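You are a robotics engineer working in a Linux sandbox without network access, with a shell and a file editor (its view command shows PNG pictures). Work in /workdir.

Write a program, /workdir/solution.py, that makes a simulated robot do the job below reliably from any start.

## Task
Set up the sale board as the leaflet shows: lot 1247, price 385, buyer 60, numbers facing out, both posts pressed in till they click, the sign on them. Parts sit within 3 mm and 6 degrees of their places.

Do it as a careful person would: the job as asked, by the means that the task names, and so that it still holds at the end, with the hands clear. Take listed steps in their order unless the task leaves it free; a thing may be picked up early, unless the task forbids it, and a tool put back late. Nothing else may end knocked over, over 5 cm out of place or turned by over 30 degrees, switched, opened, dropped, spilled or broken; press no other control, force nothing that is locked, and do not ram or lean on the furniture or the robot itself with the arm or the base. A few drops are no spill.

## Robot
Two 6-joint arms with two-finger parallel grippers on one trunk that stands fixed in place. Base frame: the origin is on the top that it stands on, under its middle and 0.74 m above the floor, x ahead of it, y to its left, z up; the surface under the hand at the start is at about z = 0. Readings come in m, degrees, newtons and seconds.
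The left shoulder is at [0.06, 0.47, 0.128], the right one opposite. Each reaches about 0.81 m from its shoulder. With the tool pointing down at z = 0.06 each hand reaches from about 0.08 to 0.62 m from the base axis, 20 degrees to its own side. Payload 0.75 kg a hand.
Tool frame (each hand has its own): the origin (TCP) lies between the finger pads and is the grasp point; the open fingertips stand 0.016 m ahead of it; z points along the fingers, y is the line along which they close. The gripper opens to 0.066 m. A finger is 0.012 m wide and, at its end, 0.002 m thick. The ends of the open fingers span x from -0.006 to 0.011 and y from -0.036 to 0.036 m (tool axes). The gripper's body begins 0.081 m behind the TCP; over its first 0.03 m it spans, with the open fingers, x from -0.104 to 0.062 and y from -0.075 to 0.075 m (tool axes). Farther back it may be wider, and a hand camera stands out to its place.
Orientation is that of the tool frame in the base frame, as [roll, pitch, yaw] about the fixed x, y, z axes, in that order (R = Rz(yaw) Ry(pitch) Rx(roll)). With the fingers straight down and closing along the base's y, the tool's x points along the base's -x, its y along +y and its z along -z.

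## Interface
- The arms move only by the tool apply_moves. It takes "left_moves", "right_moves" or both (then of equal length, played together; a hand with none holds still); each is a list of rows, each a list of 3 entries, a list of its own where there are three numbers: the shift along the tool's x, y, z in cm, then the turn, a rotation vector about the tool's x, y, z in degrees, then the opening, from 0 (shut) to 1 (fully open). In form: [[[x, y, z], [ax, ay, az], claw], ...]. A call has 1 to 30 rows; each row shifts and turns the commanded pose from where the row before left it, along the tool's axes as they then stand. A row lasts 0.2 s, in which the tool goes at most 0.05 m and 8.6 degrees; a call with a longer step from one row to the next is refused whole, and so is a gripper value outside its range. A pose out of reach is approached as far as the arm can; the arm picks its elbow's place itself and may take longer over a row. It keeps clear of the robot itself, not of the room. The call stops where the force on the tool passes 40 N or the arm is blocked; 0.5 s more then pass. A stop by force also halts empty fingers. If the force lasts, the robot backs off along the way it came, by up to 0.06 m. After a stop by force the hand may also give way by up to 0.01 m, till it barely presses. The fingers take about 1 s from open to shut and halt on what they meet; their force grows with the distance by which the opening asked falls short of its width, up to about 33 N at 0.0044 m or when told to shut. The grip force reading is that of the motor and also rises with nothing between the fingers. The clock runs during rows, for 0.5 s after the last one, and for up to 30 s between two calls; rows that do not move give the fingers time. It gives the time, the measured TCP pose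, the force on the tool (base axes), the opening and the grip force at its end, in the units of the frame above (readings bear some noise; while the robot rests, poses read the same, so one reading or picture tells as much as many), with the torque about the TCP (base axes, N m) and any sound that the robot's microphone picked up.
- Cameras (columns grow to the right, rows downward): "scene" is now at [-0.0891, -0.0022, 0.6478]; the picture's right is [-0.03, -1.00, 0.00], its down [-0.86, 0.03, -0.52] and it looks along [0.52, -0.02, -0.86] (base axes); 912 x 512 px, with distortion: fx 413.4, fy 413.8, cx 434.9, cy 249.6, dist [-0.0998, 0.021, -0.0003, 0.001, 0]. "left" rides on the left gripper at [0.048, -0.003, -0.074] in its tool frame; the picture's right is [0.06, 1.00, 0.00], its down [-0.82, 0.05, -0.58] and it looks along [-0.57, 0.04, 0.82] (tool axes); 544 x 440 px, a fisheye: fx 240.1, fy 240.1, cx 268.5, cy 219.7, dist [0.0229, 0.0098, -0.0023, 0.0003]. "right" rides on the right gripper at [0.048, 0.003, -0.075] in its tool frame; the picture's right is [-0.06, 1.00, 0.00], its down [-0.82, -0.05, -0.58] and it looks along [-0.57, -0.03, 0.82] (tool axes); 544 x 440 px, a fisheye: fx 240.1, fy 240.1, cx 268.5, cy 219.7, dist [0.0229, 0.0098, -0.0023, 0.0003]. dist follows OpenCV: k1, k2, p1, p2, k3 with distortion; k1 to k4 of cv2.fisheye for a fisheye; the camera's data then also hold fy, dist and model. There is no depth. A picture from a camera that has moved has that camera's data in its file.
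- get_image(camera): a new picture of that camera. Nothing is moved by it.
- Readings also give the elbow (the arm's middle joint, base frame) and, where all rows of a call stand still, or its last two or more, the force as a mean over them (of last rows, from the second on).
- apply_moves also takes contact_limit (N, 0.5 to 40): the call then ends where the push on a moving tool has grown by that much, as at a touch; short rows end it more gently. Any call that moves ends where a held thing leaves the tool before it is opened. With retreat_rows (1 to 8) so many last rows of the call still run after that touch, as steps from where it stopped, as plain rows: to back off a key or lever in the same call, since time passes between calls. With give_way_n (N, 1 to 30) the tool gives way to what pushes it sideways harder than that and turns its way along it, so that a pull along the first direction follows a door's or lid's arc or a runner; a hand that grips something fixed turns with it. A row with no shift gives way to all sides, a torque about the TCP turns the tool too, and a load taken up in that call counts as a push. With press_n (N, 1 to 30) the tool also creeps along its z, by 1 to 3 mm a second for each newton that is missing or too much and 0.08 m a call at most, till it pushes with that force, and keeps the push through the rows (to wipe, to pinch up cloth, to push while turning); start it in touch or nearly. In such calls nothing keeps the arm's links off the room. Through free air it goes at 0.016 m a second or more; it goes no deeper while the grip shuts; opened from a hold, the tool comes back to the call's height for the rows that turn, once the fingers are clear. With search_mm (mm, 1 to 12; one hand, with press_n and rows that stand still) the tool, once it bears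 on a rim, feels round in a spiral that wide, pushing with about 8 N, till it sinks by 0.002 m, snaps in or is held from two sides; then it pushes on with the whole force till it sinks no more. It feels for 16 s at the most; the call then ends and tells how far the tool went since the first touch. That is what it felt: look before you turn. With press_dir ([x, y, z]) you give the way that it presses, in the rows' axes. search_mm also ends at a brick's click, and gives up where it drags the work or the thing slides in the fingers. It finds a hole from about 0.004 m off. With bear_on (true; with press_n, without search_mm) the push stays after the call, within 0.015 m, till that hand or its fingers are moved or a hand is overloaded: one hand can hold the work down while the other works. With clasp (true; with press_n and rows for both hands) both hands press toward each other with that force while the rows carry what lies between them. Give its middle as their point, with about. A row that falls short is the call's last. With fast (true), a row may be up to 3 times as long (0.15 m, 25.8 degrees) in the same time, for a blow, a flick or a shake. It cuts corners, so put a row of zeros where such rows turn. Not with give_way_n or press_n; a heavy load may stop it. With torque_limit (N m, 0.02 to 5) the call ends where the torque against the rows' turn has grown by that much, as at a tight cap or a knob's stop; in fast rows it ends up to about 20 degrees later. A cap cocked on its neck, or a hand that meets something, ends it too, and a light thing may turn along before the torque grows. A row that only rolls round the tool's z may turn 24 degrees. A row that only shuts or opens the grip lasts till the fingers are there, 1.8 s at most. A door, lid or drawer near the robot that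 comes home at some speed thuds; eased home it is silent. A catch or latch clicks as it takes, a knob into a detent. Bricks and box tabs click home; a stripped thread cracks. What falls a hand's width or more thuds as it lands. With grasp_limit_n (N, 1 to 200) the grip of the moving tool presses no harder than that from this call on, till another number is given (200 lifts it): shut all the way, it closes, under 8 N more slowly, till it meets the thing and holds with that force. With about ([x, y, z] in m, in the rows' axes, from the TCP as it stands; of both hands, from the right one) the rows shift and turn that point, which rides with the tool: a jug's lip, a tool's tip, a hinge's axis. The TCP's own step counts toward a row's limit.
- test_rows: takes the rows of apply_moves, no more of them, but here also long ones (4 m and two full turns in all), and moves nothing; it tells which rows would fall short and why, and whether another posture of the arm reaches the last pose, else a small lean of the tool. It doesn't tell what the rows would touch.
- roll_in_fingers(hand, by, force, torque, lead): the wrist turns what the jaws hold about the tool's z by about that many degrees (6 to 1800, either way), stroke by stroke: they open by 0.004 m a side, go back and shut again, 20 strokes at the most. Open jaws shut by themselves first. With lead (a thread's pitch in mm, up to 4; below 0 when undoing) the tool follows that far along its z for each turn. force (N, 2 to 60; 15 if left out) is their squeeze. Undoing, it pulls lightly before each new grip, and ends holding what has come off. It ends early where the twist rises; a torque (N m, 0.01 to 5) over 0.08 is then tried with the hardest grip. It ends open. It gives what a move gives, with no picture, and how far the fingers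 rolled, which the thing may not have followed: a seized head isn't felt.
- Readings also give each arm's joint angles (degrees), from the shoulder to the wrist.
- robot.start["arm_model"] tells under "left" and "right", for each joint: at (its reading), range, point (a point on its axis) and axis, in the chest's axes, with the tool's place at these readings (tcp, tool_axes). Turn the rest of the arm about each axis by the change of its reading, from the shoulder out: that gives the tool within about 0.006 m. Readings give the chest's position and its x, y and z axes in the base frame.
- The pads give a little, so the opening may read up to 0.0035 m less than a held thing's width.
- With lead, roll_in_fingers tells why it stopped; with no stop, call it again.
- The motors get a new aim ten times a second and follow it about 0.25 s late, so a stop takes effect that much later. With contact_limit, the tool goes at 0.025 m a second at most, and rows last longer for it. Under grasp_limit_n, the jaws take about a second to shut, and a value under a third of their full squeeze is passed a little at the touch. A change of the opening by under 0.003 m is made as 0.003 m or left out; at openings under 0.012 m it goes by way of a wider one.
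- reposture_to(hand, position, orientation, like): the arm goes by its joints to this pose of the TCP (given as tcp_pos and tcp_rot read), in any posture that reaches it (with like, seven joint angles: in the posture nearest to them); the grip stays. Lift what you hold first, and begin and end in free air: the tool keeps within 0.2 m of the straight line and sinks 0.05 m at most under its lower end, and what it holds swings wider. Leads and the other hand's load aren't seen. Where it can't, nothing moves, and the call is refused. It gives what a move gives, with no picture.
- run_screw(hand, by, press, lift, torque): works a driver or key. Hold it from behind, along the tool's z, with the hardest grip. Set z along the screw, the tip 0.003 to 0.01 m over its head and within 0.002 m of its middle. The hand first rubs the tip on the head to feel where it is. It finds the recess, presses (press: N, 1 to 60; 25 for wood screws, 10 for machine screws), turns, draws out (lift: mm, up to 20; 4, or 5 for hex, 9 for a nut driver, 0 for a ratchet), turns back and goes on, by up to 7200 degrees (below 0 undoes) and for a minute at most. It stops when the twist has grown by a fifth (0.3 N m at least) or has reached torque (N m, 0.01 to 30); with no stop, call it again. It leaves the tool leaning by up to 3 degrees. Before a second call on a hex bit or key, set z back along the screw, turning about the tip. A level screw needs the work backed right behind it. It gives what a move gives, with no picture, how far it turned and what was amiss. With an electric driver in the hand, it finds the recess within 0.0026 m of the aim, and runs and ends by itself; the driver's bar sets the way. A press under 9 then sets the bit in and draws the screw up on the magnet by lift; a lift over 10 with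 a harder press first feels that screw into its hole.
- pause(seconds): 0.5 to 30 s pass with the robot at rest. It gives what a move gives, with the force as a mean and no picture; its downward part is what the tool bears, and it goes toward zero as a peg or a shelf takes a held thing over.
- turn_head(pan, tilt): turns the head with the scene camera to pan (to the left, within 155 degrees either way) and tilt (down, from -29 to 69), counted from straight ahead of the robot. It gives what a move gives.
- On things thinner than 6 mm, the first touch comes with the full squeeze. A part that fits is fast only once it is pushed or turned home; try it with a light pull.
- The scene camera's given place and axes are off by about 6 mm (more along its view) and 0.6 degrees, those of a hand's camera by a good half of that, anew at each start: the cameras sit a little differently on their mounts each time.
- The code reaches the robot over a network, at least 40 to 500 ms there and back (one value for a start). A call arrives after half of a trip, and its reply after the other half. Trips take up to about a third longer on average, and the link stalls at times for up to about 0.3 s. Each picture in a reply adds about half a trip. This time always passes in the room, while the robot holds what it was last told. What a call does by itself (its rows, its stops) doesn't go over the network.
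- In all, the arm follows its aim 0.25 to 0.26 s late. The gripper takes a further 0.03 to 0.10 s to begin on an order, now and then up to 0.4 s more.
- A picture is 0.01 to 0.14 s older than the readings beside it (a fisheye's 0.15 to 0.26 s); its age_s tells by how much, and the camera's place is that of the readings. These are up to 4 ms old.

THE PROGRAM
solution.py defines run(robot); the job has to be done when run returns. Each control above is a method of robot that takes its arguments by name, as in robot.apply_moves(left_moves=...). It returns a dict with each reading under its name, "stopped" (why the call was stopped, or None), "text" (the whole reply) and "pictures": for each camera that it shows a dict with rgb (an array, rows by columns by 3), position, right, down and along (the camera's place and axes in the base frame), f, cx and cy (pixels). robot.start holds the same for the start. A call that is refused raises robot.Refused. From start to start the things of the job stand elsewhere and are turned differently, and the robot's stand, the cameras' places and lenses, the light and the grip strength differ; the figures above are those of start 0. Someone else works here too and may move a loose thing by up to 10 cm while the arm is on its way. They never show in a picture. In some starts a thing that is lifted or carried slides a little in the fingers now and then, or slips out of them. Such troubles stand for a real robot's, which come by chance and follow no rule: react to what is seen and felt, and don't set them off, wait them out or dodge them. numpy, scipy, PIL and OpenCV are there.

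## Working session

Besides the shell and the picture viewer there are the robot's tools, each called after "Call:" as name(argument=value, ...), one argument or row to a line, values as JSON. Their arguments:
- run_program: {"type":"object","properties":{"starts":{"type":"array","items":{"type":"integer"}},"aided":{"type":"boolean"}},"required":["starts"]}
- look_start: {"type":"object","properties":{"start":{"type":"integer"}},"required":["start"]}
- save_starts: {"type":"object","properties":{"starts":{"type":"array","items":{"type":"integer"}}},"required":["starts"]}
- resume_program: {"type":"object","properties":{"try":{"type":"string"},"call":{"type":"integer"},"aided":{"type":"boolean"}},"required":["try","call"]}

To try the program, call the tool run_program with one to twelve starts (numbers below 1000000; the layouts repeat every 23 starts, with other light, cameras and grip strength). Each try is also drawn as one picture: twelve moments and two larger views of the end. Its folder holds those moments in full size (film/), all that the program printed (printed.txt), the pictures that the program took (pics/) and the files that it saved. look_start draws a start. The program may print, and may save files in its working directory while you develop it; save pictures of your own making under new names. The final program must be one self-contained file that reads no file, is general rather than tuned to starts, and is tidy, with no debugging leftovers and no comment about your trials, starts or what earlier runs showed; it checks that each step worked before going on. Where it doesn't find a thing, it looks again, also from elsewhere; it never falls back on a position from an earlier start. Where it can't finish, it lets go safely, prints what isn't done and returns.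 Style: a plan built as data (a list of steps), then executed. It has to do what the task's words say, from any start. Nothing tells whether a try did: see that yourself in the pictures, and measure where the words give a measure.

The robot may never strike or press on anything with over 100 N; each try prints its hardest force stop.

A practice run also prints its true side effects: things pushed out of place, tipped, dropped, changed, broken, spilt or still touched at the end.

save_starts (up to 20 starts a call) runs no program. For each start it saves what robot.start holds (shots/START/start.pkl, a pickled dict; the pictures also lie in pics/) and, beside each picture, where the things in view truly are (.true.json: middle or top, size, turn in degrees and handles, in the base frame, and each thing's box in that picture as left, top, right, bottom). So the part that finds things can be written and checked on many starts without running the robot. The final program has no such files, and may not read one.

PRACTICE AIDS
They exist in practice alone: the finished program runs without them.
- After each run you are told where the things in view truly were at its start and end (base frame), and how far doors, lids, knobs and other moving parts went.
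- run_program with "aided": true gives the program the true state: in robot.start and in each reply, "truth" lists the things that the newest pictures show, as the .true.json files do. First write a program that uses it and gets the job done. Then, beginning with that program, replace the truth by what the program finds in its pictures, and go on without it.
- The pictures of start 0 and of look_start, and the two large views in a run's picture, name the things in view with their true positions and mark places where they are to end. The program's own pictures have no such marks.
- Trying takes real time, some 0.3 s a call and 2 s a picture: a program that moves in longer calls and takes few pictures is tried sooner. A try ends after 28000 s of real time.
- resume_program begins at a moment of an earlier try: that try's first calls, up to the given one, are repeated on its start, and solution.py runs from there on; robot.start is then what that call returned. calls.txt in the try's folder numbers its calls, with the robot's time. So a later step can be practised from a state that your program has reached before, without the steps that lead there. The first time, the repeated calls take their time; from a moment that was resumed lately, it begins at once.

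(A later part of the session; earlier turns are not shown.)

Call:
run_program(
  starts=[0,1,2,3,4,5,6,7,8,9,10,11],
  aided=true,
)

```text
start 0: the program ran to its end; ended at 63 s after 30 calls; force stops 0; side effects: none; picture: runs/011_start0/film.png
truly, at the start (base frame, m): stepped board middle [0.318, -0.094, 0.066], turned -90.0 degrees; figure three block middle [0.132, -0.076, 0.028], turned 142.0 degrees; figure one block middle [0.024, 0.105, 0.028], turned -144.0 degrees; figure zero block middle [0.242, 0.221, 0.028], turned 148.0 degrees; figure seven block middle [0.555, 0.131, 0.028], turned -82.0 degrees; figure five block middle [0.134, 0.121, 0.028], turned 92.0 degrees; figure four block middle [0.503, -0.132, 0.028], turned 8.0 degrees; figure six block middle [0.222, -0.466, 0.028], turned 2.0 degrees; figure eight block middle [0.173, -0.315, 0.028], turned 134.0 degrees; figure two block middle [0.355, -0.308, 0.028], turned 17.0 degrees; red sign middle [0.365, 0.381, 0.025], turned 151.0 degrees; brass post middle [0.443, -0.434, 0.052], turned -106.0 degrees; brass post middle [0.427, -0.487, 0.052], turned -106.0 degrees; post holder middle [0.435, -0.46, 0.012], turned -106.0 degrees; outer cheek middle [0.362, 0.653, 0.015], turned -90.0 degrees; leaflet middle [0.605, -0.39, 0.133], turned -86.0 degrees
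truly, at the end (base frame, m): stepped board middle [0.318, -0.094, 0.066], turned -90.0 degrees; figure three block middle [0.132, -0.076, 0.028], turned 142.0 degrees; figure one block middle [0.024, 0.105, 0.028], turned -144.0 degrees; figure zero block middle [0.242, 0.221, 0.028], turned 148.0 degrees; figure seven block middle [0.555, 0.131, 0.028], turned -82.0 degrees; figure five block middle [0.134, 0.121, 0.028], turned 92.0 degrees; figure four block middle [0.503, -0.132, 0.028], turned 8.0 degrees; figure six block middle [0.222, -0.466, 0.028], turned 2.0 degrees; figure eight block middle [0.173, -0.315, 0.028], turned 134.0 degrees; figure two block middle [0.355, -0.308, 0.028], turned 17.0 degrees; red sign middle [0.365, 0.381, 0.025], turned 151.0 degrees; brass post middle [0.443, -0.434, 0.052], turned -106.0 degrees; brass post middle [0.427, -0.487, 0.052], turned -106.0 degrees; dome nut middle [0.135, 0.585, 0.011], turned -56.0 degrees; post holder middle [0.435, -0.46, 0.012], turned -106.0 degrees; middle cheek middle [0.265, 0.659, 0.014], turned -90.0 degrees
   [5 t=5.6] scene +board 709 0.98 0.94; +leaflet 114 0.69 0.80; +sign 119 0.96 0.49; +holder 50 0.94 0.88; +white 32 0.94 1.00; +white 37 1.00 1.00; +white 36 0.93 0.97; +white 23 1.00 0.99; +yellow 38 0.95 1.00; +yellow 38 0.94 1.00; +yellow 39 0.90 1.00; +yellow 39 0.87 0.99; +blue 32 0.94 0.97; +blue 39 0.91 0.99
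   [7 t=14.6] left board 662 0.96 0.95; leaflet 70 0.76 0.76; sign 34 0.96 0.33; holder 30 0.89 0.97; post 31 0.51 0.82; post 31 0.62 0.86; white 25 0.86 0.98; white 30 0.73 0.95; yellow 44 1.00 0.99; yellow 31 0.88 1.00; blue 30 1.00 0.99; blue 32 1.00 0.88
   [8] apply_moves {'left hand out of reach, approached as far as the arm can': "row 14 (row 14: the arm would meet the robot's body; short by 0.028 m and 8.0 degrees)"}
   [9 t=18.7] left white 64 0.80 0.86
   [11] apply_moves {'left hand out of reach, approached as far as the arm can': "row 3 (row 3: the arm would meet the robot's body; short by 0.009 m and 6.0 degrees)"}
   [12 t=21.2] left white 65 0.76 0.87
   [15 t=25.3] left sign 172 0.98 0.56; yellow 89 0.82 0.99
   [17 t=27.5] left board 33 1.00 0.71; sign 111 1.00 0.46; yellow 81 0.88 0.95; blue 82 1.00 0.99
   [20 t=36.4] right board 640 0.98 0.96; !!sign 15 0.32 0.00; white 34 0.82 0.88; yellow 49 0.96 0.99; yellow 25 1.00 0.91; yellow 46 0.87 0.99
   [22 t=40.9] right yellow 80 1.00 0.91; blue 52 0.98 0.99
   [24 t=47.5] right !!board 33 0.10 1.00; leaflet 57 0.47 0.94; white 24 0.73 1.00; white 76 0.95 0.87
   [26 t=54.3] right board 280 0.97 0.96; holder 30 0.90 0.97; white 21 0.95 0.99; yellow 80 0.73 0.94; yellow 47 0.92 0.99; blue 38 0.87 0.99
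   [28 t=57.6] right !!board 79 0.89 0.00; !!leaflet 98 0.26 0.75; holder 81 0.96 1.00; post 42 0.86 0.99; white 97 0.93 0.99; yellow 39 0.62 0.91; !!blue 29 0.38 0.95
   [30 t=62.9] scene board 709 0.98 0.95; leaflet 107 0.65 0.78; sign 119 1.00 0.49; holder 46 0.94 0.99; post 35 0.86 0.90; post 35 0.52 0.95; white 32 0.94 1.00; white 37 1.00 1.00; white 36 0.93 0.97; white 23 1.00 0.99; yellow 36 0.94 1.00; yellow 38 0.94 1.00; yellow 39 0.90 1.00; yellow 39 0.87 1.00; blue 32 0.94 0.98; blue 38 0.95 0.98
calls 31 pictures 12 t 62.9 cpu 9

start 1: the program ran to its end; ended at 77 s after 31 calls; force stops 0; side effects: none; picture: runs/011_start1/film.png
truly, at the start (base frame, m): stepped board middle [0.321, -0.013, 0.066], turned -90.0 degrees; figure three block middle [0.253, 0.274, 0.028], turned -29.0 degrees; figure one block middle [0.152, 0.142, 0.028], turned -42.0 degrees; figure zero block middle [0.277, 0.356, 0.028], turned 20.0 degrees; figure seven block middle [0.1, 0.001, 0.028], turned -78.0 degrees; figure five block middle [0.12, 0.28, 0.028], turned -156.0 degrees; figure four block middle [0.144, -0.303, 0.028], turned -159.0 degrees; figure six block middle [0.261, -0.457, 0.028], turned 153.0 degrees; figure eight block middle [0.154, -0.055, 0.028], turned -24.0 degrees; figure two block middle [0.284, -0.255, 0.028], turned 22.0 degrees; red sign middle [0.549, 0.183, 0.025], turned 106.0 degrees; brass post middle [0.394, -0.236, 0.052], turned -108.0 degrees; brass post middle [0.376, -0.289, 0.052], turned -108.0 degrees; post holder middle [0.385, -0.262, 0.012], turned -108.0 degrees; figure nine block middle [0.305, 0.273, 0.028], turned -87.0 degrees; leaflet middle [0.579, -0.371, 0.133], turned -102.0 degrees
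truly, at the end (base frame, m): stepped board middle [0.321, -0.013, 0.066], turned -90.0 degrees; figure three block middle [0.253, 0.274, 0.028], turned -29.0 degrees; figure one block middle [0.152, 0.142, 0.028], turned -42.0 degrees; figure zero block middle [0.277, 0.356, 0.028], turned 20.0 degrees; figure seven block middle [0.1, 0.001, 0.028], turned -78.0 degrees; figure five block middle [0.12, 0.28, 0.028], turned -156.0 degrees; figure four block middle [0.144, -0.303, 0.028], turned -159.0 degrees; figure six block middle [0.261, -0.457, 0.028], turned 153.0 degrees; figure eight block middle [0.154, -0.055, 0.028], turned -24.0 degrees; figure two block middle [0.284, -0.255, 0.028], turned 22.0 degrees; red sign middle [0.549, 0.183, 0.025], turned 106.0 degrees; brass post middle [0.394, -0.236, 0.052], turned -108.0 degrees; brass post middle [0.376, -0.289, 0.052], turned -108.0 degrees; figure nine block middle [0.305, 0.273, 0.028], turned -87.0 degrees; dome nut middle [0.135, 0.635, 0.011], turned -56.0 degrees; middle cheek middle [0.265, 0.709, 0.014], turned -90.0 degrees
   [5 t=10.4] scene +board 765 0.98 0.93; +leaflet 115 1.00 0.75; +sign 114 1.00 0.39; +holder 61 0.95 0.89; +white 38 0.95 0.99; +white 39 1.00 0.87; +white 41 0.93 0.87; +white 41 0.81 0.87; +yellow 39 0.95 0.99; +yellow 34 0.95 1.00; +yellow 38 1.00 1.00; +yellow 42 0.85 1.00; +blue 35 1.00 0.79; +blue 35 0.91 0.89
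   [7 t=19.0] left board 534 0.96 0.97; leaflet 37 1.00 0.75; sign 85 0.98 0.52; post 28 0.67 0.76; post 22 0.58 0.83; white 22 1.00 1.00; white 25 0.86 0.97; white 14 0.70 0.95; yellow 44 0.91 1.00; yellow 42 0.90 0.99; yellow 35 0.95 0.99; blue 42 1.00 0.70; blue 26 0.74 0.80
   [9 t=24.8] left board 49 0.99 0.95; white 27 1.00 1.00; yellow 98 0.59 0.99; yellow 100 0.84 0.99; yellow 59 0.56 0.99; !!blue 14 0.86 0.00
   [11 t=28.5] left yellow 61 0.97 1.00; yellow 39 0.84 1.00; blue 92 0.67 0.75
   [13 t=32.7] left white 85 0.95 0.97; yellow 17 0.89 1.00
   [16 t=41.5] left board 117 0.88 0.98; leaflet 14 0.71 0.90; sign 83 0.92 0.46; yellow 85 0.83 0.89; blue 87 0.70 0.85
   [19 t=48.8] right board 613 0.97 0.97; leaflet 113 0.96 0.71; sign 47 1.00 0.63; white 28 1.00 1.00; !!white 16 0.49 1.00; yellow 28 1.00 1.00; yellow 30 0.91 0.97; yellow 47 0.77 0.99; blue 31 0.80 0.67
   [21 t=53.3] right leaflet 45 1.00 0.62; !!white 90 0.53 0.91; blue 52 0.72 0.90
   [22] apply_moves {'right hand out of reach, approached as far as the arm can': "row 10 (row 10: the arm would meet the robot's body; short by 0.013 m and 4.0 degrees)"}
   [23 t=56.7] right board 510 0.87 0.99; !!leaflet 36 0.06 0.86; holder 32 1.00 0.97; post 47 0.59 0.98; white 21 0.90 0.98; white 34 0.77 0.84; yellow 80 0.82 0.85; blue 14 1.00 0.90
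   [26 t=60.9] right board 41 0.91 1.00; leaflet 37 0.61 0.66; holder 91 1.00 1.00; !!post 68 0.47 0.97; !!post 29 0.45 0.94; white 92 0.83 0.97; blue 58 0.85 0.76
   [29 t=69.3] right blue 88 0.95 0.78
   [31 t=76.1] scene board 765 0.99 0.95; leaflet 115 1.00 0.75; sign 114 1.00 0.49; holder 57 1.00 0.99; post 33 0.78 0.97; post 34 0.80 0.94; white 38 0.95 0.99; white 39 0.96 0.84; white 41 0.93 0.89; white 40 0.90 0.89; yellow 37 0.95 1.00; yellow 34 0.89 1.00; yellow 38 0.95 1.00; yellow 42 0.88 1.00; blue 35 0.95 0.79; blue 35 0.92 0.91
calls 32 pictures 12 t 76.1 cpu 8

start 2: the program ran to its end; ended at 68 s after 30 calls; force stops 0; side effects: none; picture: runs/011_start2/film.png
truly, at the start (base frame, m): stepped board middle [0.351, 0.047, 0.066], turned -177.0 degrees; figure three block middle [0.206, 0.258, 0.028], turned -168.0 degrees; figure one block middle [0.147, 0.03, 0.028], turned 139.0 degrees; figure zero block middle [0.125, 0.144, 0.028], turned -9.0 degrees; figure seven block middle [0.354, 0.429, 0.028], turned 132.0 degrees; figure five block middle [0.034, 0.157, 0.028], turned 38.0 degrees; figure four block middle [0.155, -0.113, 0.028], turned 17.0 degrees; figure six block middle [0.09, -0.127, 0.028], turned 13.0 degrees; figure eight block middle [0.131, -0.051, 0.028], turned -48.0 degrees; figure two block middle [0.36, -0.185, 0.028], turned -55.0 degrees; red sign middle [0.45, 0.32, 0.025], turned 107.0 degrees; brass post middle [0.232, -0.237, 0.052], turned -52.0 degrees; brass post middle [0.267, -0.281, 0.052], turned -52.0 degrees; post holder middle [0.249, -0.259, 0.012], turned -52.0 degrees; leaflet middle [0.546, -0.296, 0.133], turned -89.0 degrees; figure nine block middle [0.255, 0.323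, 0.028], turned -87.0 degrees
truly, at the end (base frame, m): stepped board middle [0.351, 0.047, 0.066], turned -177.0 degrees; figure three block middle [0.206, 0.258, 0.028], turned -168.0 degrees; figure one block middle [0.147, 0.03, 0.028], turned 139.0 degrees; figure zero block middle [0.125, 0.144, 0.028], turned -9.0 degrees; figure seven block middle [0.354, 0.429, 0.028], turned 132.0 degrees; figure five block middle [0.034, 0.157, 0.028], turned 38.0 degrees; figure four block middle [0.155, -0.113, 0.028], turned 17.0 degrees; figure six block middle [0.09, -0.127, 0.028], turned 13.0 degrees; figure eight block middle [0.131, -0.051, 0.028], turned -48.0 degrees; figure two block middle [0.36, -0.185, 0.028], turned -55.0 degrees; red sign middle [0.45, 0.32, 0.025], turned 107.0 degrees; brass post middle [0.232, -0.237, 0.052], turned -52.0 degrees; brass post middle [0.267, -0.281, 0.052], turned -52.0 degrees; figure nine block middle [0.255, 0.323, 0.028], turned -87.0 degrees; post holder middle [0.249, -0.259, 0.012], turned -52.0 degrees; dome nut middle [0.085, 0.685, 0.011], turned -56.0 degrees
+holder 63 0.77 0.71; +white 38 1.00 0.98; +white 37 1.00 1.00; +white 38 0.96 1.00; +white 35 0.95 0.99; +yellow 38 1.00 0.99; +yellow 40 1.00 1.00; +yellow 37 0.93 0.99; +yellow 42 0.84 0.99; +blue 39 0.91 0.85; +blue 37 0.94 0.75
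   [7 t=17.1] left board 596 0.96 0.97; !!leaflet 54 0.23 0.90; white 34 0.64 0.95; white 18 0.82 0.65; yellow 43 0.96 1.00; yellow 28 0.85 0.99; blue 44 0.97 0.65; +sign 119 0.96 0.39
   [9 t=21.4] left !!white 27 0.55 0.98; yellow 85 0.94 1.00; yellow 73 0.94 0.99; sign 46 1.00 0.54
   [11 t=26.8] left board 335 0.89 0.89; white 68 0.71 1.00; yellow 64 0.66 0.93; yellow 100 0.70 0.91; sign 132 1.00 0.49
   [13 t=31.5] left board 330 0.90 1.00; holder 14 0.90 1.00; post 21 0.90 0.79; post 26 0.77 0.58; white 15 0.59 0.90; white 64 0.67 0.80; yellow 33 0.93 1.00; !!yellow 62 0.32 1.00; blue 34 0.94 0.97; blue 89 0.67 0.99
   [15 t=38.2] left white 89 0.97 1.00; sign 108 1.00 0.64
   [19 t=48.0] right board 545 0.87 0.96; leaflet 48 0.86 0.67; holder 49 0.95 1.00; post 34 0.80 0.96; post 34 0.86 0.91; white 32 0.94 1.00; white 34 0.80 1.00; white 39 1.00 0.99; yellow 27 0.97 1.00; yellow 40 0.93 0.98; blue 37 0.88 0.72; sign 41 0.73 0.48
   [20] apply_moves {'right hand out of reach, approached as far as the arm can': "row 9 (row 9: the arm would meet the robot's body; short by 0.009 m and 7.0 degrees)"}
   [21 t=51.0] right board 493 0.93 0.94; leaflet 104 0.66 0.80; white 47 1.00 1.00; white 26 1.00 1.00; white 39 0.83 0.97; yellow 44 0.93 1.00; blue 44 0.95 0.89; sign 98 1.00 0.44
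   [24 t=57.0] right board 273 0.94 1.00; !!leaflet 17 0.27 0.57; !!white 14 0.42 0.99; white 89 0.97 0.81; !!white 28 0.18 0.45; !!white 36 0.40 0.89; yellow 32 0.74 0.99; yellow 61 0.88 0.97; yellow 16 0.88 0.99; blue 59 0.76 0.83; blue 19 0.79 0.68; !!sign 48 0.83 0.25
   [26 t=60.0] right board 187 0.90 0.91; !!leaflet 51 0.05 0.67; white 84 0.90 0.94
   [28 t=63.5] right board 95 0.88 0.98; white 40 0.88 0.90; white 49 0.57 0.91; yellow 28 0.94 0.99; yellow 55 0.89 0.94; yellow 19 0.76 1.00; !!yellow 25 0.52 0.98; blue 95 0.57 0.76; blue 44 0.96 0.62; !!sign 28 0.79 0.20
   [30 t=68.1] scene board 512 0.98 0.96; leaflet 134 0.74 0.75; holder 60 0.74 0.97; post 32 0.88 1.00; post 33 0.89 0.99; white 38 1.00 0.99; white 37 1.00 1.00; white 38 0.96 1.00; white 35 0.95 0.99; yellow 38 1.00 1.00; yellow 40 0.95 1.00; yellow 37 0.94 1.00; yellow 42 0.84 1.00; blue 39 0.91 0.91; blue 37 0.92 0.74; sign 119 1.00 0.51
calls 31 pictures 12 t 68.1 cpu 10

start 3: the program ran to its end; ended at 74 s after 28 calls; force stops 0; side effects: none; picture: runs/011_start3/film.png
truly, at the start (base frame, m): stepped board middle [0.39, -0.041, 0.066], turned 93.0 degrees; figure three block middle [0.228, 0.394, 0.028], turned 130.0 degrees; figure one block middle [0.139, 0.083, 0.028], turned 103.0 degrees; figure zero block middle [0.487, 0.327, 0.028], turned -52.0 degrees; figure seven block middle [0.189, 0.038, 0.028], turned 142.0 degrees; figure five block middle [0.487, 0.273, 0.028], turned -16.0 degrees; figure four block middle [0.099, 0.057, 0.028], turned -84.0 degrees; figure six block middle [0.419, -0.418, 0.028], turned -171.0 degrees; figure eight block middle [0.128, -0.202, 0.028], turned -67.0 degrees; figure two block middle [0.196, -0.226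, 0.028], turned -45.0 degrees; red sign middle [0.398, 0.162, 0.025], turned -1.0 degrees; brass post middle [0.249, -0.335, 0.052], turned -55.0 degrees; brass post middle [0.281, -0.38, 0.052], turned -55.0 degrees; post holder middle [0.265, -0.358, 0.012], turned -55.0 degrees; figure nine block middle [0.305, 0.273, 0.028], turned -87.0 degrees; leaflet middle [0.622, -0.402, 0.133], turned -92.0 degrees
truly, at the end (base frame, m): stepped board middle [0.39, -0.041, 0.066], turned 93.0 degrees; figure three block middle [0.228, 0.394, 0.028], turned 130.0 degrees; figure one block middle [0.139, 0.083, 0.028], turned 103.0 degrees; figure zero block middle [0.487, 0.327, 0.028], turned -52.0 degrees; figure seven block middle [0.189, 0.038, 0.028], turned 142.0 degrees; figure five block middle [0.487, 0.273, 0.028], turned -16.0 degrees; figure four block middle [0.099, 0.057, 0.028], turned -84.0 degrees; figure six block middle [0.419, -0.418, 0.028], turned -171.0 degrees; figure eight block middle [0.128, -0.202, 0.028], turned -67.0 degrees; figure two block middle [0.196, -0.226, 0.028], turned -45.0 degrees; red sign middle [0.398, 0.162, 0.025], turned -1.0 degrees; brass post middle [0.249, -0.335, 0.052], turned -55.0 degrees; brass post middle [0.281, -0.38, 0.052], turned -55.0 degrees; post holder middle [0.265, -0.358, 0.012], turned -55.0 degrees; figure nine block middle [0.305, 0.273, 0.028], turned -87.0 degrees; dome nut middle [0.135, 0.635, 0.011], turned -56.0 degrees
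   [5 t=9.5] scene +board 470 0.95 0.94; +leaflet 140 0.78 0.80; +sign 116 0.99 0.78; +white 44 1.00 0.99; +white 38 1.00 0.99; +white 43 0.97 0.97; +white 42 0.91 0.99; +yellow 40 0.95 0.98; +yellow 41 0.96 0.99; +yellow 38 0.87 1.00; +yellow 37 0.86 1.00; +blue 41 1.00 0.71; +blue 33 1.00 0.75
   [7 t=21.9] left board 520 0.97 0.97; sign 99 1.00 0.84; white 41 0.77 0.89; white 36 0.82 0.94; white 30 0.64 1.00; white 33 0.91 1.00; yellow 36 0.94 0.99; blue 18 1.00 0.79; blue 31 1.00 0.75; +holder 45 0.94 0.89
   [9 t=26.1] left white 77 0.64 0.80; white 68 0.91 0.82; white 63 0.66 1.00; white 18 0.68 1.00; yellow 45 0.92 0.98
   [11 t=29.0] left !!white 32 0.14 1.00; white 65 0.65 1.00
   [13 t=33.2] left board 148 0.90 0.83; leaflet 30 0.55 0.70; sign 143 0.92 0.61; white 28 0.78 0.87; !!white 21 0.51 0.84; !!white 15 0.27 1.00; yellow 60 0.71 0.99; yellow 81 0.94 1.00; blue 84 0.56 0.91
   [15 t=37.0] left sign 58 0.91 0.40; white 28 0.60 0.85; !!white 38 0.43 0.83; !!white 22 0.52 0.92; white 17 0.76 0.98; yellow 18 0.91 1.00; yellow 81 0.86 0.87; yellow 67 0.80 0.99; !!post 28 1.00 0.31
   [19 t=50.5] right board 599 0.98 0.98; leaflet 68 1.00 0.84; sign 78 0.96 0.57; !!white 31 0.36 0.91; white 39 1.00 0.99; yellow 43 0.88 0.99; yellow 27 0.94 1.00; yellow 29 1.00 0.97; !!blue 14 0.69 0.06
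   [21 t=54.8] right white 92 0.98 1.00; yellow 43 0.90 1.00; holder 41 0.95 0.97; post 20 0.85 0.95; post 71 0.63 0.99
   [23 t=57.5] right white 50 0.96 1.00; yellow 88 1.00 1.00
   [26 t=68.5] right !!leaflet 96 0.21 0.60; blue 117 1.00 0.67
   [28 t=73.6] scene board 472 0.97 0.96; leaflet 143 0.73 0.80; sign 116 0.99 0.83; white 44 1.00 0.99; white 38 1.00 0.99; white 43 0.97 0.95; white 42 0.91 0.99; yellow 40 0.95 1.00; yellow 41 0.88 0.99; yellow 38 0.91 1.00; yellow 37 0.86 1.00; blue 41 1.00 0.67; blue 34 0.95 0.77; holder 60 0.95 0.96; post 34 0.78 0.91; post 30 0.83 1.00
calls 29 pictures 11 t 73.6 cpu 9

start 4: the program ran to its end; ended at 69 s after 29 calls; force stops 0; side effects: none; picture: runs/011_start4/film.png
truly, at the start (base frame, m): stepped board middle [0.537, -0.017, 0.066], turned -1.0 degrees; figure three block middle [0.153, 0.048, 0.028], turned -105.0 degrees; figure one block middle [0.289, 0.166, 0.028], turned -73.0 degrees; figure zero block middle [0.274, 0.438, 0.028], turned 102.0 degrees; figure seven block middle [0.267, 0.008, 0.028], turned 81.0 degrees; figure five block middle [0.309, 0.079, 0.028], turned -9.0 degrees; figure four block middle [0.45, -0.22, 0.028], turned -96.0 degrees; figure six block middle [0.366, -0.438, 0.028], turned 174.0 degrees; figure eight block middle [0.273, -0.165, 0.028], turned -2.0 degrees; figure two block middle [0.23, -0.228, 0.028], turned 102.0 degrees; red sign middle [0.545, 0.266, 0.025], turned -103.0 degrees; brass post middle [0.363, -0.227, 0.052], turned -88.0 degrees; brass post middle [0.365, -0.283, 0.052], turned -88.0 degrees; post holder middle [0.364, -0.255, 0.012], turned -88.0 degrees; figure nine block middle [0.305, 0.273, 0.028], turned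 -87.0 degrees; leaflet middle [0.612, -0.387, 0.133], turned -90.0 degrees
truly, at the end (base frame, m): stepped board middle [0.537, -0.017, 0.066], turned -1.0 degrees; figure three block middle [0.153, 0.048, 0.028], turned -105.0 degrees; figure one block middle [0.289, 0.166, 0.028], turned -73.0 degrees; figure zero block middle [0.274, 0.438, 0.028], turned 102.0 degrees; figure seven block middle [0.267, 0.008, 0.028], turned 81.0 degrees; figure five block middle [0.309, 0.079, 0.028], turned -9.0 degrees; figure four block middle [0.45, -0.22, 0.028], turned -96.0 degrees; figure six block middle [0.366, -0.438, 0.028], turned 174.0 degrees; figure eight block middle [0.273, -0.165, 0.028], turned -2.0 degrees; figure two block middle [0.23, -0.228, 0.028], turned 102.0 degrees; red sign middle [0.545, 0.266, 0.025], turned -103.0 degrees; brass post middle [0.363, -0.227, 0.052], turned -88.0 degrees; brass post middle [0.365, -0.283, 0.052], turned -88.0 degrees; figure nine block middle [0.305, 0.273, 0.028], turned -87.0 degrees; dome nut middle [0.135, 0.635, 0.011], turned -56.0 degrees; middle cheek middle [0.265, 0.708, 0.014], turned -90.0 degrees
   [5 t=9.7] scene +board 390 0.94 0.96; +leaflet 130 0.68 0.76; +sign 97 0.88 0.52; +holder 56 0.91 0.89; +white 39 1.00 1.00; +white 39 0.96 0.94; +white 34 0.91 1.00; +white 36 0.90 0.85; +yellow 35 0.95 1.00; +yellow 34 0.95 1.00; +yellow 37 0.88 1.00; +yellow 32 0.92 1.00; +blue 32 0.89 0.97; +blue 29 0.89 0.87
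   [7 t=18.6] left board 580 0.97 0.98; !!leaflet 73 0.44 0.90; sign 95 0.67 0.79; white 39 0.72 0.84; yellow 40 0.89 1.00; yellow 36 0.63 1.00; yellow 38 0.90 1.00
   [9 t=23.7] left board 42 0.86 0.95; sign 103 0.89 0.50; white 84 0.61 0.91; !!yellow 76 0.37 1.00; yellow 66 0.82 1.00; blue 42 0.80 0.97
   [11 t=28.8] left blue 95 0.67 0.79
   [13 t=35.1] left board 216 0.88 0.97; leaflet 32 0.56 0.86; sign 62 0.93 0.53; white 94 0.78 1.00; white 52 0.77 0.99; white 32 0.62 0.99; yellow 77 0.84 1.00; yellow 53 0.73 1.00
   [15 t=38.9] left sign 92 0.99 0.49; yellow 58 0.73 0.94; blue 64 0.81 0.97
   [18 t=46.8] right board 677 0.98 0.98; leaflet 171 0.64 0.82; white 16 0.57 1.00; white 15 0.86 0.95; yellow 39 0.83 1.00
   [19] apply_moves {'right hand out of reach, approached as far as the arm can': "row 17 (row 17: the arm would meet the robot's body; short by 0.016 m and 5.0 degrees)"}
   [20 t=51.7] right board 168 0.99 0.87; !!leaflet 99 0.31 0.76; holder 89 1.00 1.00; !!post 53 0.46 0.98; !!post 55 0.41 0.93; white 88 0.96 1.00; white 42 0.58 0.97; yellow 56 0.75 0.98; blue 47 0.85 0.81
   [23 t=56.1] right board 368 0.91 0.82; !!leaflet 110 0.30 0.67; white 95 0.92 0.88
   [25 t=61.0] right !!leaflet 84 0.18 0.58; blue 76 0.72 0.71
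   [27 t=64.8] right board 274 0.88 0.89; leaflet 101 0.67 0.74; holder 99 1.00 0.97; post 58 0.50 0.97; post 69 0.71 1.00; white 83 0.96 0.95; white 33 0.91 0.90; yellow 79 0.94 1.00; blue 46 0.88 0.71
   [29 t=69.0] scene board 390 0.94 0.95; leaflet 128 0.69 0.74; sign 97 0.88 0.61; holder 51 0.95 0.99; post 35 0.76 0.99; post 36 0.73 0.98; white 39 1.00 1.00; white 39 0.96 0.93; white 34 0.95 1.00; white 33 0.89 0.85; yellow 35 0.91 1.00; yellow 34 0.95 0.99; yellow 37 0.94 1.00; yellow 33 0.92 1.00; blue 32 0.94 0.98; blue 29 0.91 0.85
calls 30 pictures 12 t 69.0 cpu 8

start 5: the program ran to its end; ended at 55 s after 25 calls; force stops 0; side effects: none; picture: runs/011_start5/film.png
truly, at the start (base frame, m): stepped board middle [0.442, 0.035, 0.066], turned -168.0 degrees; figure three block middle [0.092, 0.04, 0.028], turned 59.0 degrees; figure one block middle [0.171, 0.062, 0.028], turned -102.0 degrees; figure zero block middle [0.165, 0.229, 0.028], turned -152.0 degrees; figure seven block middle [0.227, 0.488, 0.028], turned 167.0 degrees; figure five block middle [0.194, 0.392, 0.028], turned 152.0 degrees; figure four block middle [0.297, -0.183, 0.028], turned 88.0 degrees; figure six block middle [0.198, 0.12, 0.028], turned -30.0 degrees; figure eight block middle [0.145, -0.017, 0.028], turned -107.0 degrees; figure two block middle [0.233, -0.085, 0.028], turned 88.0 degrees; red sign middle [0.44, 0.306, 0.025], turned 58.0 degrees; brass post middle [0.198, -0.287, 0.052], turned -128.0 degrees; brass post middle [0.164, -0.332, 0.052], turned -128.0 degrees; leaflet middle [0.543, -0.332, 0.133], turned -87.0 degrees; post holder middle [0.181, -0.309, 0.012], turned -128.0 degrees; figure nine block middle [0.255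, 0.323, 0.028], turned -87.0 degrees
truly, at the end (base frame, m): stepped board middle [0.442, 0.035, 0.066], turned -168.0 degrees; figure three block middle [0.092, 0.04, 0.028], turned 59.0 degrees; figure one block middle [0.171, 0.062, 0.028], turned -102.0 degrees; figure zero block middle [0.165, 0.229, 0.028], turned -152.0 degrees; figure seven block middle [0.227, 0.488, 0.028], turned 167.0 degrees; figure five block middle [0.194, 0.392, 0.028], turned 152.0 degrees; figure four block middle [0.297, -0.183, 0.028], turned 88.0 degrees; figure six block middle [0.198, 0.12, 0.028], turned -30.0 degrees; figure eight block middle [0.145, -0.017, 0.028], turned -107.0 degrees; figure two block middle [0.233, -0.085, 0.028], turned 88.0 degrees; red sign middle [0.44, 0.306, 0.025], turned 58.0 degrees; brass post middle [0.198, -0.287, 0.052], turned -128.0 degrees; brass post middle [0.164, -0.332, 0.052], turned -128.0 degrees; figure nine block middle [0.255, 0.323, 0.028], turned -87.0 degrees; post holder middle [0.181, -0.309, 0.012], turned -128.0 degrees; dome nut middle [0.085, 0.685, 0.011], turned -56.0 degrees
; !!leaflet 20 0.37 0.79; sign 79 0.98 0.73; !!yellow 38 0.26 0.99; !!yellow 26 0.39 0.98; !!blue 60 0.53 0.98; blue 71 0.87 0.69
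   [12 t=26.5] left board 331 0.87 0.89; !!sign 105 0.55 0.57; yellow 64 0.85 1.00; yellow 83 0.87 0.95
   [14 t=29.7] left board 509 0.91 0.86; sign 50 0.90 0.80; white 33 0.84 1.00; white 49 0.87 0.97; yellow 32 0.71 1.00; yellow 32 1.00 1.00; !!blue 94 0.33 0.99
   [16 t=33.5] left board 47 0.86 0.94; holder 35 0.93 0.95; !!post 31 0.94 0.44; !!post 33 0.78 0.39; white 29 0.78 0.98; white 35 0.74 1.00; white 47 0.72 0.99; yellow 48 0.83 1.00; yellow 35 0.72 0.99; !!blue 98 0.36 0.75; blue 30 0.81 0.93
   [20 t=44.5] right board 584 0.85 0.98; leaflet 152 0.72 0.80; sign 28 0.92 0.84; white 43 0.97 0.96; !!white 41 0.37 1.00; yellow 41 0.96 0.98; yellow 20 1.00 1.00; blue 18 1.00 0.97; blue 38 0.93 0.81
   [22 t=50.5] right board 135 0.92 0.99; leaflet 69 0.85 0.67; white 98 0.62 0.99
   [23] apply_moves {'right hand out of reach, approached as far as the arm can': "row 14 (row 14: the arm would meet the robot's body; short by 0.019 m and 7.0 degrees)"}
   [24 t=54.5] right board 281 0.98 0.96; white 74 0.59 0.96; yellow 32 0.65 0.99; !!yellow 27 0.43 0.95; yellow 89 0.77 0.99; yellow 33 0.90 1.00; blue 42 0.93 0.96; blue 58 0.94 0.70
   [25] REFUSED reposture_to it found no way there; nothing moved
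Traceback (most recent call last):
  File "solution.py", line 1051, in run
    _run(_Logged(robot))
    ~~~~^^^^^^^^^^^^^^^^
  File "solution.py", line 996, in run
    if S: A.travel(h,S[0][1]); look(h)
          ~~~~~~~~^^^^^^^^^^^
  File "solution.py", line 945, in travel
    self.settle(hand)
    ~~~~~~~~~~~^^^^^^
  File "solution.py", line 871, in settle
    self.take_in(self.robot.reposture_to(
                 ~~~~~~~~~~~~~~~~~~~~~~~^
  File "solution.py", line 1028, in call
    reply = getattr(self._robot, name)(**kw)
Refused: it found no way there; nothing moved

calls 26 pictures 9 t 54.5 cpu 9

start 6: the program ran to its end; ended at 62 s after 28 calls; force stops 0; side effects: none; picture: runs/011_start6/film.png
truly, at the start (base frame, m): stepped board middle [0.281, -0.036, 0.066], turned 31.0 degrees; figure three block middle [0.3, 0.207, 0.028], turned 179.0 degrees; figure one block middle [0.126, 0.204, 0.028], turned 38.0 degrees; figure zero block middle [0.215, 0.239, 0.028], turned 103.0 degrees; figure seven block middle [0.545, 0.13, 0.028], turned 41.0 degrees; figure five block middle [0.16, 0.36, 0.028], turned -53.0 degrees; figure four block middle [0.203, -0.253, 0.028], turned 1.0 degrees; figure six block middle [0.335, -0.26, 0.028], turned -42.0 degrees; figure eight block middle [0.274, -0.274, 0.028], turned -109.0 degrees; figure two block middle [0.413, -0.247, 0.028], turned -104.0 degrees; red sign middle [0.373, 0.284, 0.025], turned 100.0 degrees; brass post middle [0.318, -0.348, 0.052], turned -94.0 degrees; brass post middle [0.314, -0.404, 0.052], turned -94.0 degrees; post holder middle [0.316, -0.376, 0.012], turned -94.0 degrees; figure nine block middle [0.305, 0.273, 0.028], turned -87.0 degrees;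 outer cheek middle [0.362, 0.703, 0.015], turned -90.0 degrees
truly, at the end (base frame, m): stepped board middle [0.281, -0.036, 0.066], turned 31.0 degrees; figure three block middle [0.3, 0.207, 0.028], turned 179.0 degrees; figure one block middle [0.126, 0.204, 0.028], turned 38.0 degrees; figure zero block middle [0.215, 0.239, 0.028], turned 103.0 degrees; figure seven block middle [0.545, 0.13, 0.028], turned 41.0 degrees; figure five block middle [0.16, 0.36, 0.028], turned -53.0 degrees; figure four block middle [0.203, -0.253, 0.028], turned 1.0 degrees; figure six block middle [0.335, -0.26, 0.028], turned -42.0 degrees; figure eight block middle [0.274, -0.274, 0.028], turned -109.0 degrees; figure two block middle [0.413, -0.247, 0.028], turned -104.0 degrees; red sign middle [0.373, 0.284, 0.025], turned 100.0 degrees; brass post middle [0.318, -0.348, 0.052], turned -94.0 degrees; brass post middle [0.314, -0.404, 0.052], turned -94.0 degrees; post holder middle [0.316, -0.376, 0.012], turned -94.0 degrees; figure nine block middle [0.305, 0.273, 0.028], turned -87.0 degrees; dome nut middle [0.135, 0.635, 0.011], turned -56.0 degrees
   [5 t=6.7] scene +board 552 0.92 0.97; +leaflet 116 0.78 0.67; +sign 115 0.95 0.56; +holder 53 0.91 0.91; +white 38 1.00 1.00; +white 37 0.92 1.00; +white 29 0.89 1.00; +white 36 0.93 0.96; +yellow 35 1.00 1.00; +yellow 32 0.92 1.00; +yellow 37 0.88 1.00; +yellow 39 0.76 1.00; +blue 38 1.00 0.97; +blue 34 0.76 0.91
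   [7 t=17.1] left board 642 0.96 0.99; leaflet 21 1.00 0.72; holder 34 1.00 0.98; post 30 0.62 0.92; post 29 0.77 0.92; white 34 1.00 1.00; white 32 0.85 0.97; yellow 37 0.83 1.00; blue 34 0.95 0.97
   [9 t=21.5] left white 61 0.60 0.95; yellow 40 0.92 0.98; yellow 74 0.92 0.99; blue 79 0.95 0.74
   [11 t=26.8] left board 267 0.88 0.97; !!leaflet 125 0.31 0.97; white 24 0.58 0.93; white 99 0.96 0.99; yellow 14 0.84 0.97
   [13 t=30.5] left board 154 0.77 0.97; sign 52 0.98 1.00; !!white 26 0.35 0.94; !!yellow 86 0.48 0.97; yellow 69 0.85 0.98; yellow 57 0.75 0.99; blue 68 0.64 0.73
   [15 t=33.3] left yellow 106 0.91 1.00; blue 20 1.00 0.96
   [18 t=43.1] right board 714 0.93 0.99; leaflet 19 1.00 0.81; holder 56 0.94 1.00; post 39 0.68 0.94; post 40 0.82 0.98; white 51 0.89 1.00; white 37 1.00 0.99; white 26 0.80 0.98; yellow 46 0.87 1.00; blue 46 0.94 0.91
   [20 t=46.7] right leaflet 48 0.90 0.77; holder 88 0.97 0.98; !!post 56 0.43 0.97; post 68 0.54 0.98; white 54 1.00 0.99; !!white 78 0.54 0.85; yellow 95 0.66 0.89; blue 77 0.87 0.83
   [22 t=51.0] right leaflet 68 0.74 0.71; white 100 0.85 0.95
   [24 t=54.5] right board 220 0.88 0.91; leaflet 37 1.00 0.68; holder 49 1.00 1.00; post 19 0.50 0.94; post 57 0.64 0.98; white 78 1.00 0.99; white 49 0.72 0.87; yellow 88 0.89 0.95; blue 69 0.98 0.84
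   [26 t=58.1] right board 18 1.00 1.00; leaflet 63 0.93 0.64; holder 27 1.00 1.00; post 61 0.67 0.99; !!white 68 0.43 0.91; yellow 24 0.63 0.93; blue 102 0.89 0.71
   [28 t=62.1] scene board 552 0.92 0.98; leaflet 116 0.78 0.74; sign 115 1.00 0.59; holder 47 0.94 1.00; post 33 0.84 0.95; post 35 0.76 0.98; white 38 1.00 0.99; white 37 0.95 1.00; white 29 0.89 1.00; white 36 0.92 0.97; yellow 35 1.00 1.00; yellow 32 0.92 1.00; yellow 35 0.89 1.00; yellow 37 0.85 1.00; blue 38 1.00 0.93; blue 33 0.79 0.88
calls 29 pictures 12 t 62.1 cpu 9

start 7: the program ran to its end; ended at 77 s after 29 calls; force stops 0; side effects: none; picture: runs/011_start7/film.png
truly, at the start (base frame, m): stepped board middle [0.296, -0.059, 0.066], turned -90.0 degrees; figure three block middle [0.371, 0.334, 0.028], turned -42.0 degrees; figure one block middle [0.141, 0.26, 0.028], turned 124.0 degrees; figure zero block middle [0.272, 0.18, 0.028], turned -73.0 degrees; figure seven block middle [0.484, -0.08, 0.028], turned 142.0 degrees; figure five block middle [0.254, 0.381, 0.028], turned 144.0 degrees; figure four block middle [0.156, -0.097, 0.028], turned 74.0 degrees; figure six block middle [0.167, -0.302, 0.028], turned 19.0 degrees; figure eight block middle [0.278, -0.255, 0.028], turned 60.0 degrees; figure two block middle [0.31, -0.484, 0.028], turned -115.0 degrees; red sign middle [0.523, 0.232, 0.025], turned -66.0 degrees; brass post middle [0.377, -0.383, 0.052], turned -88.0 degrees; brass post middle [0.379, -0.439, 0.052], turned -88.0 degrees; post holder middle [0.378, -0.411, 0.012], turned -88.0 degrees; leaflet middle [0.577, -0.384, 0.133], turned -91.0 degrees; figure nine block middle [0.305, 0.273, 0.028], turned -87.0 degrees
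truly, at the end (base frame, m): stepped board middle [0.296, -0.059, 0.066], turned -90.0 degrees; figure three block middle [0.371, 0.334, 0.028], turned -42.0 degrees; figure one block middle [0.141, 0.26, 0.028], turned 124.0 degrees; figure zero block middle [0.272, 0.18, 0.028], turned -73.0 degrees; figure seven block middle [0.484, -0.08, 0.028], turned 142.0 degrees; figure five block middle [0.254, 0.381, 0.028], turned 144.0 degrees; figure four block middle [0.156, -0.097, 0.028], turned 74.0 degrees; figure six block middle [0.167, -0.302, 0.028], turned 19.0 degrees; figure eight block middle [0.278, -0.255, 0.028], turned 60.0 degrees; figure two block middle [0.31, -0.484, 0.028], turned -115.0 degrees; red sign middle [0.523, 0.232, 0.025], turned -66.0 degrees; brass post middle [0.377, -0.383, 0.052], turned -88.0 degrees; brass post middle [0.379, -0.439, 0.052], turned -88.0 degrees; post holder middle [0.378, -0.411, 0.012], turned -88.0 degrees; figure nine block middle [0.305, 0.273, 0.028], turned -87.0 degrees; outer cheek middle [0.362, 0.703, 0.015], turned -90.0 degrees
   [5 t=6.1] scene +board 833 0.93 0.94; +leaflet 130 0.81 0.73; +sign 123 1.00 0.52; +holder 62 0.89 0.91; +white 39 1.00 1.00; +white 42 0.82 0.99; +white 29 1.00 0.97; +white 37 0.84 0.92; +yellow 42 1.00 1.00; +yellow 46 1.00 1.00; +yellow 42 0.98 1.00; +yellow 40 0.93 1.00; +blue 41 0.98 0.96; +blue 45 0.88 0.78
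   [7 t=15.8] left board 653 0.89 0.97; leaflet 28 0.82 0.74; sign 96 1.00 0.47; holder 33 0.82 1.00; post 28 0.68 0.85; post 25 0.68 0.97; white 36 0.85 0.97; white 40 0.62 0.99; white 26 0.76 0.94; white 25 0.85 1.00; yellow 19 0.91 1.00; blue 16 0.90 0.98; blue 38 0.68 0.79
   [9 t=19.8] left sign 24 1.00 1.00; yellow 79 0.77 0.97
   [11 t=26.8] left board 300 0.85 0.95; white 26 0.77 1.00; white 116 0.95 0.83; blue 17 0.90 0.98; blue 60 0.65 0.96
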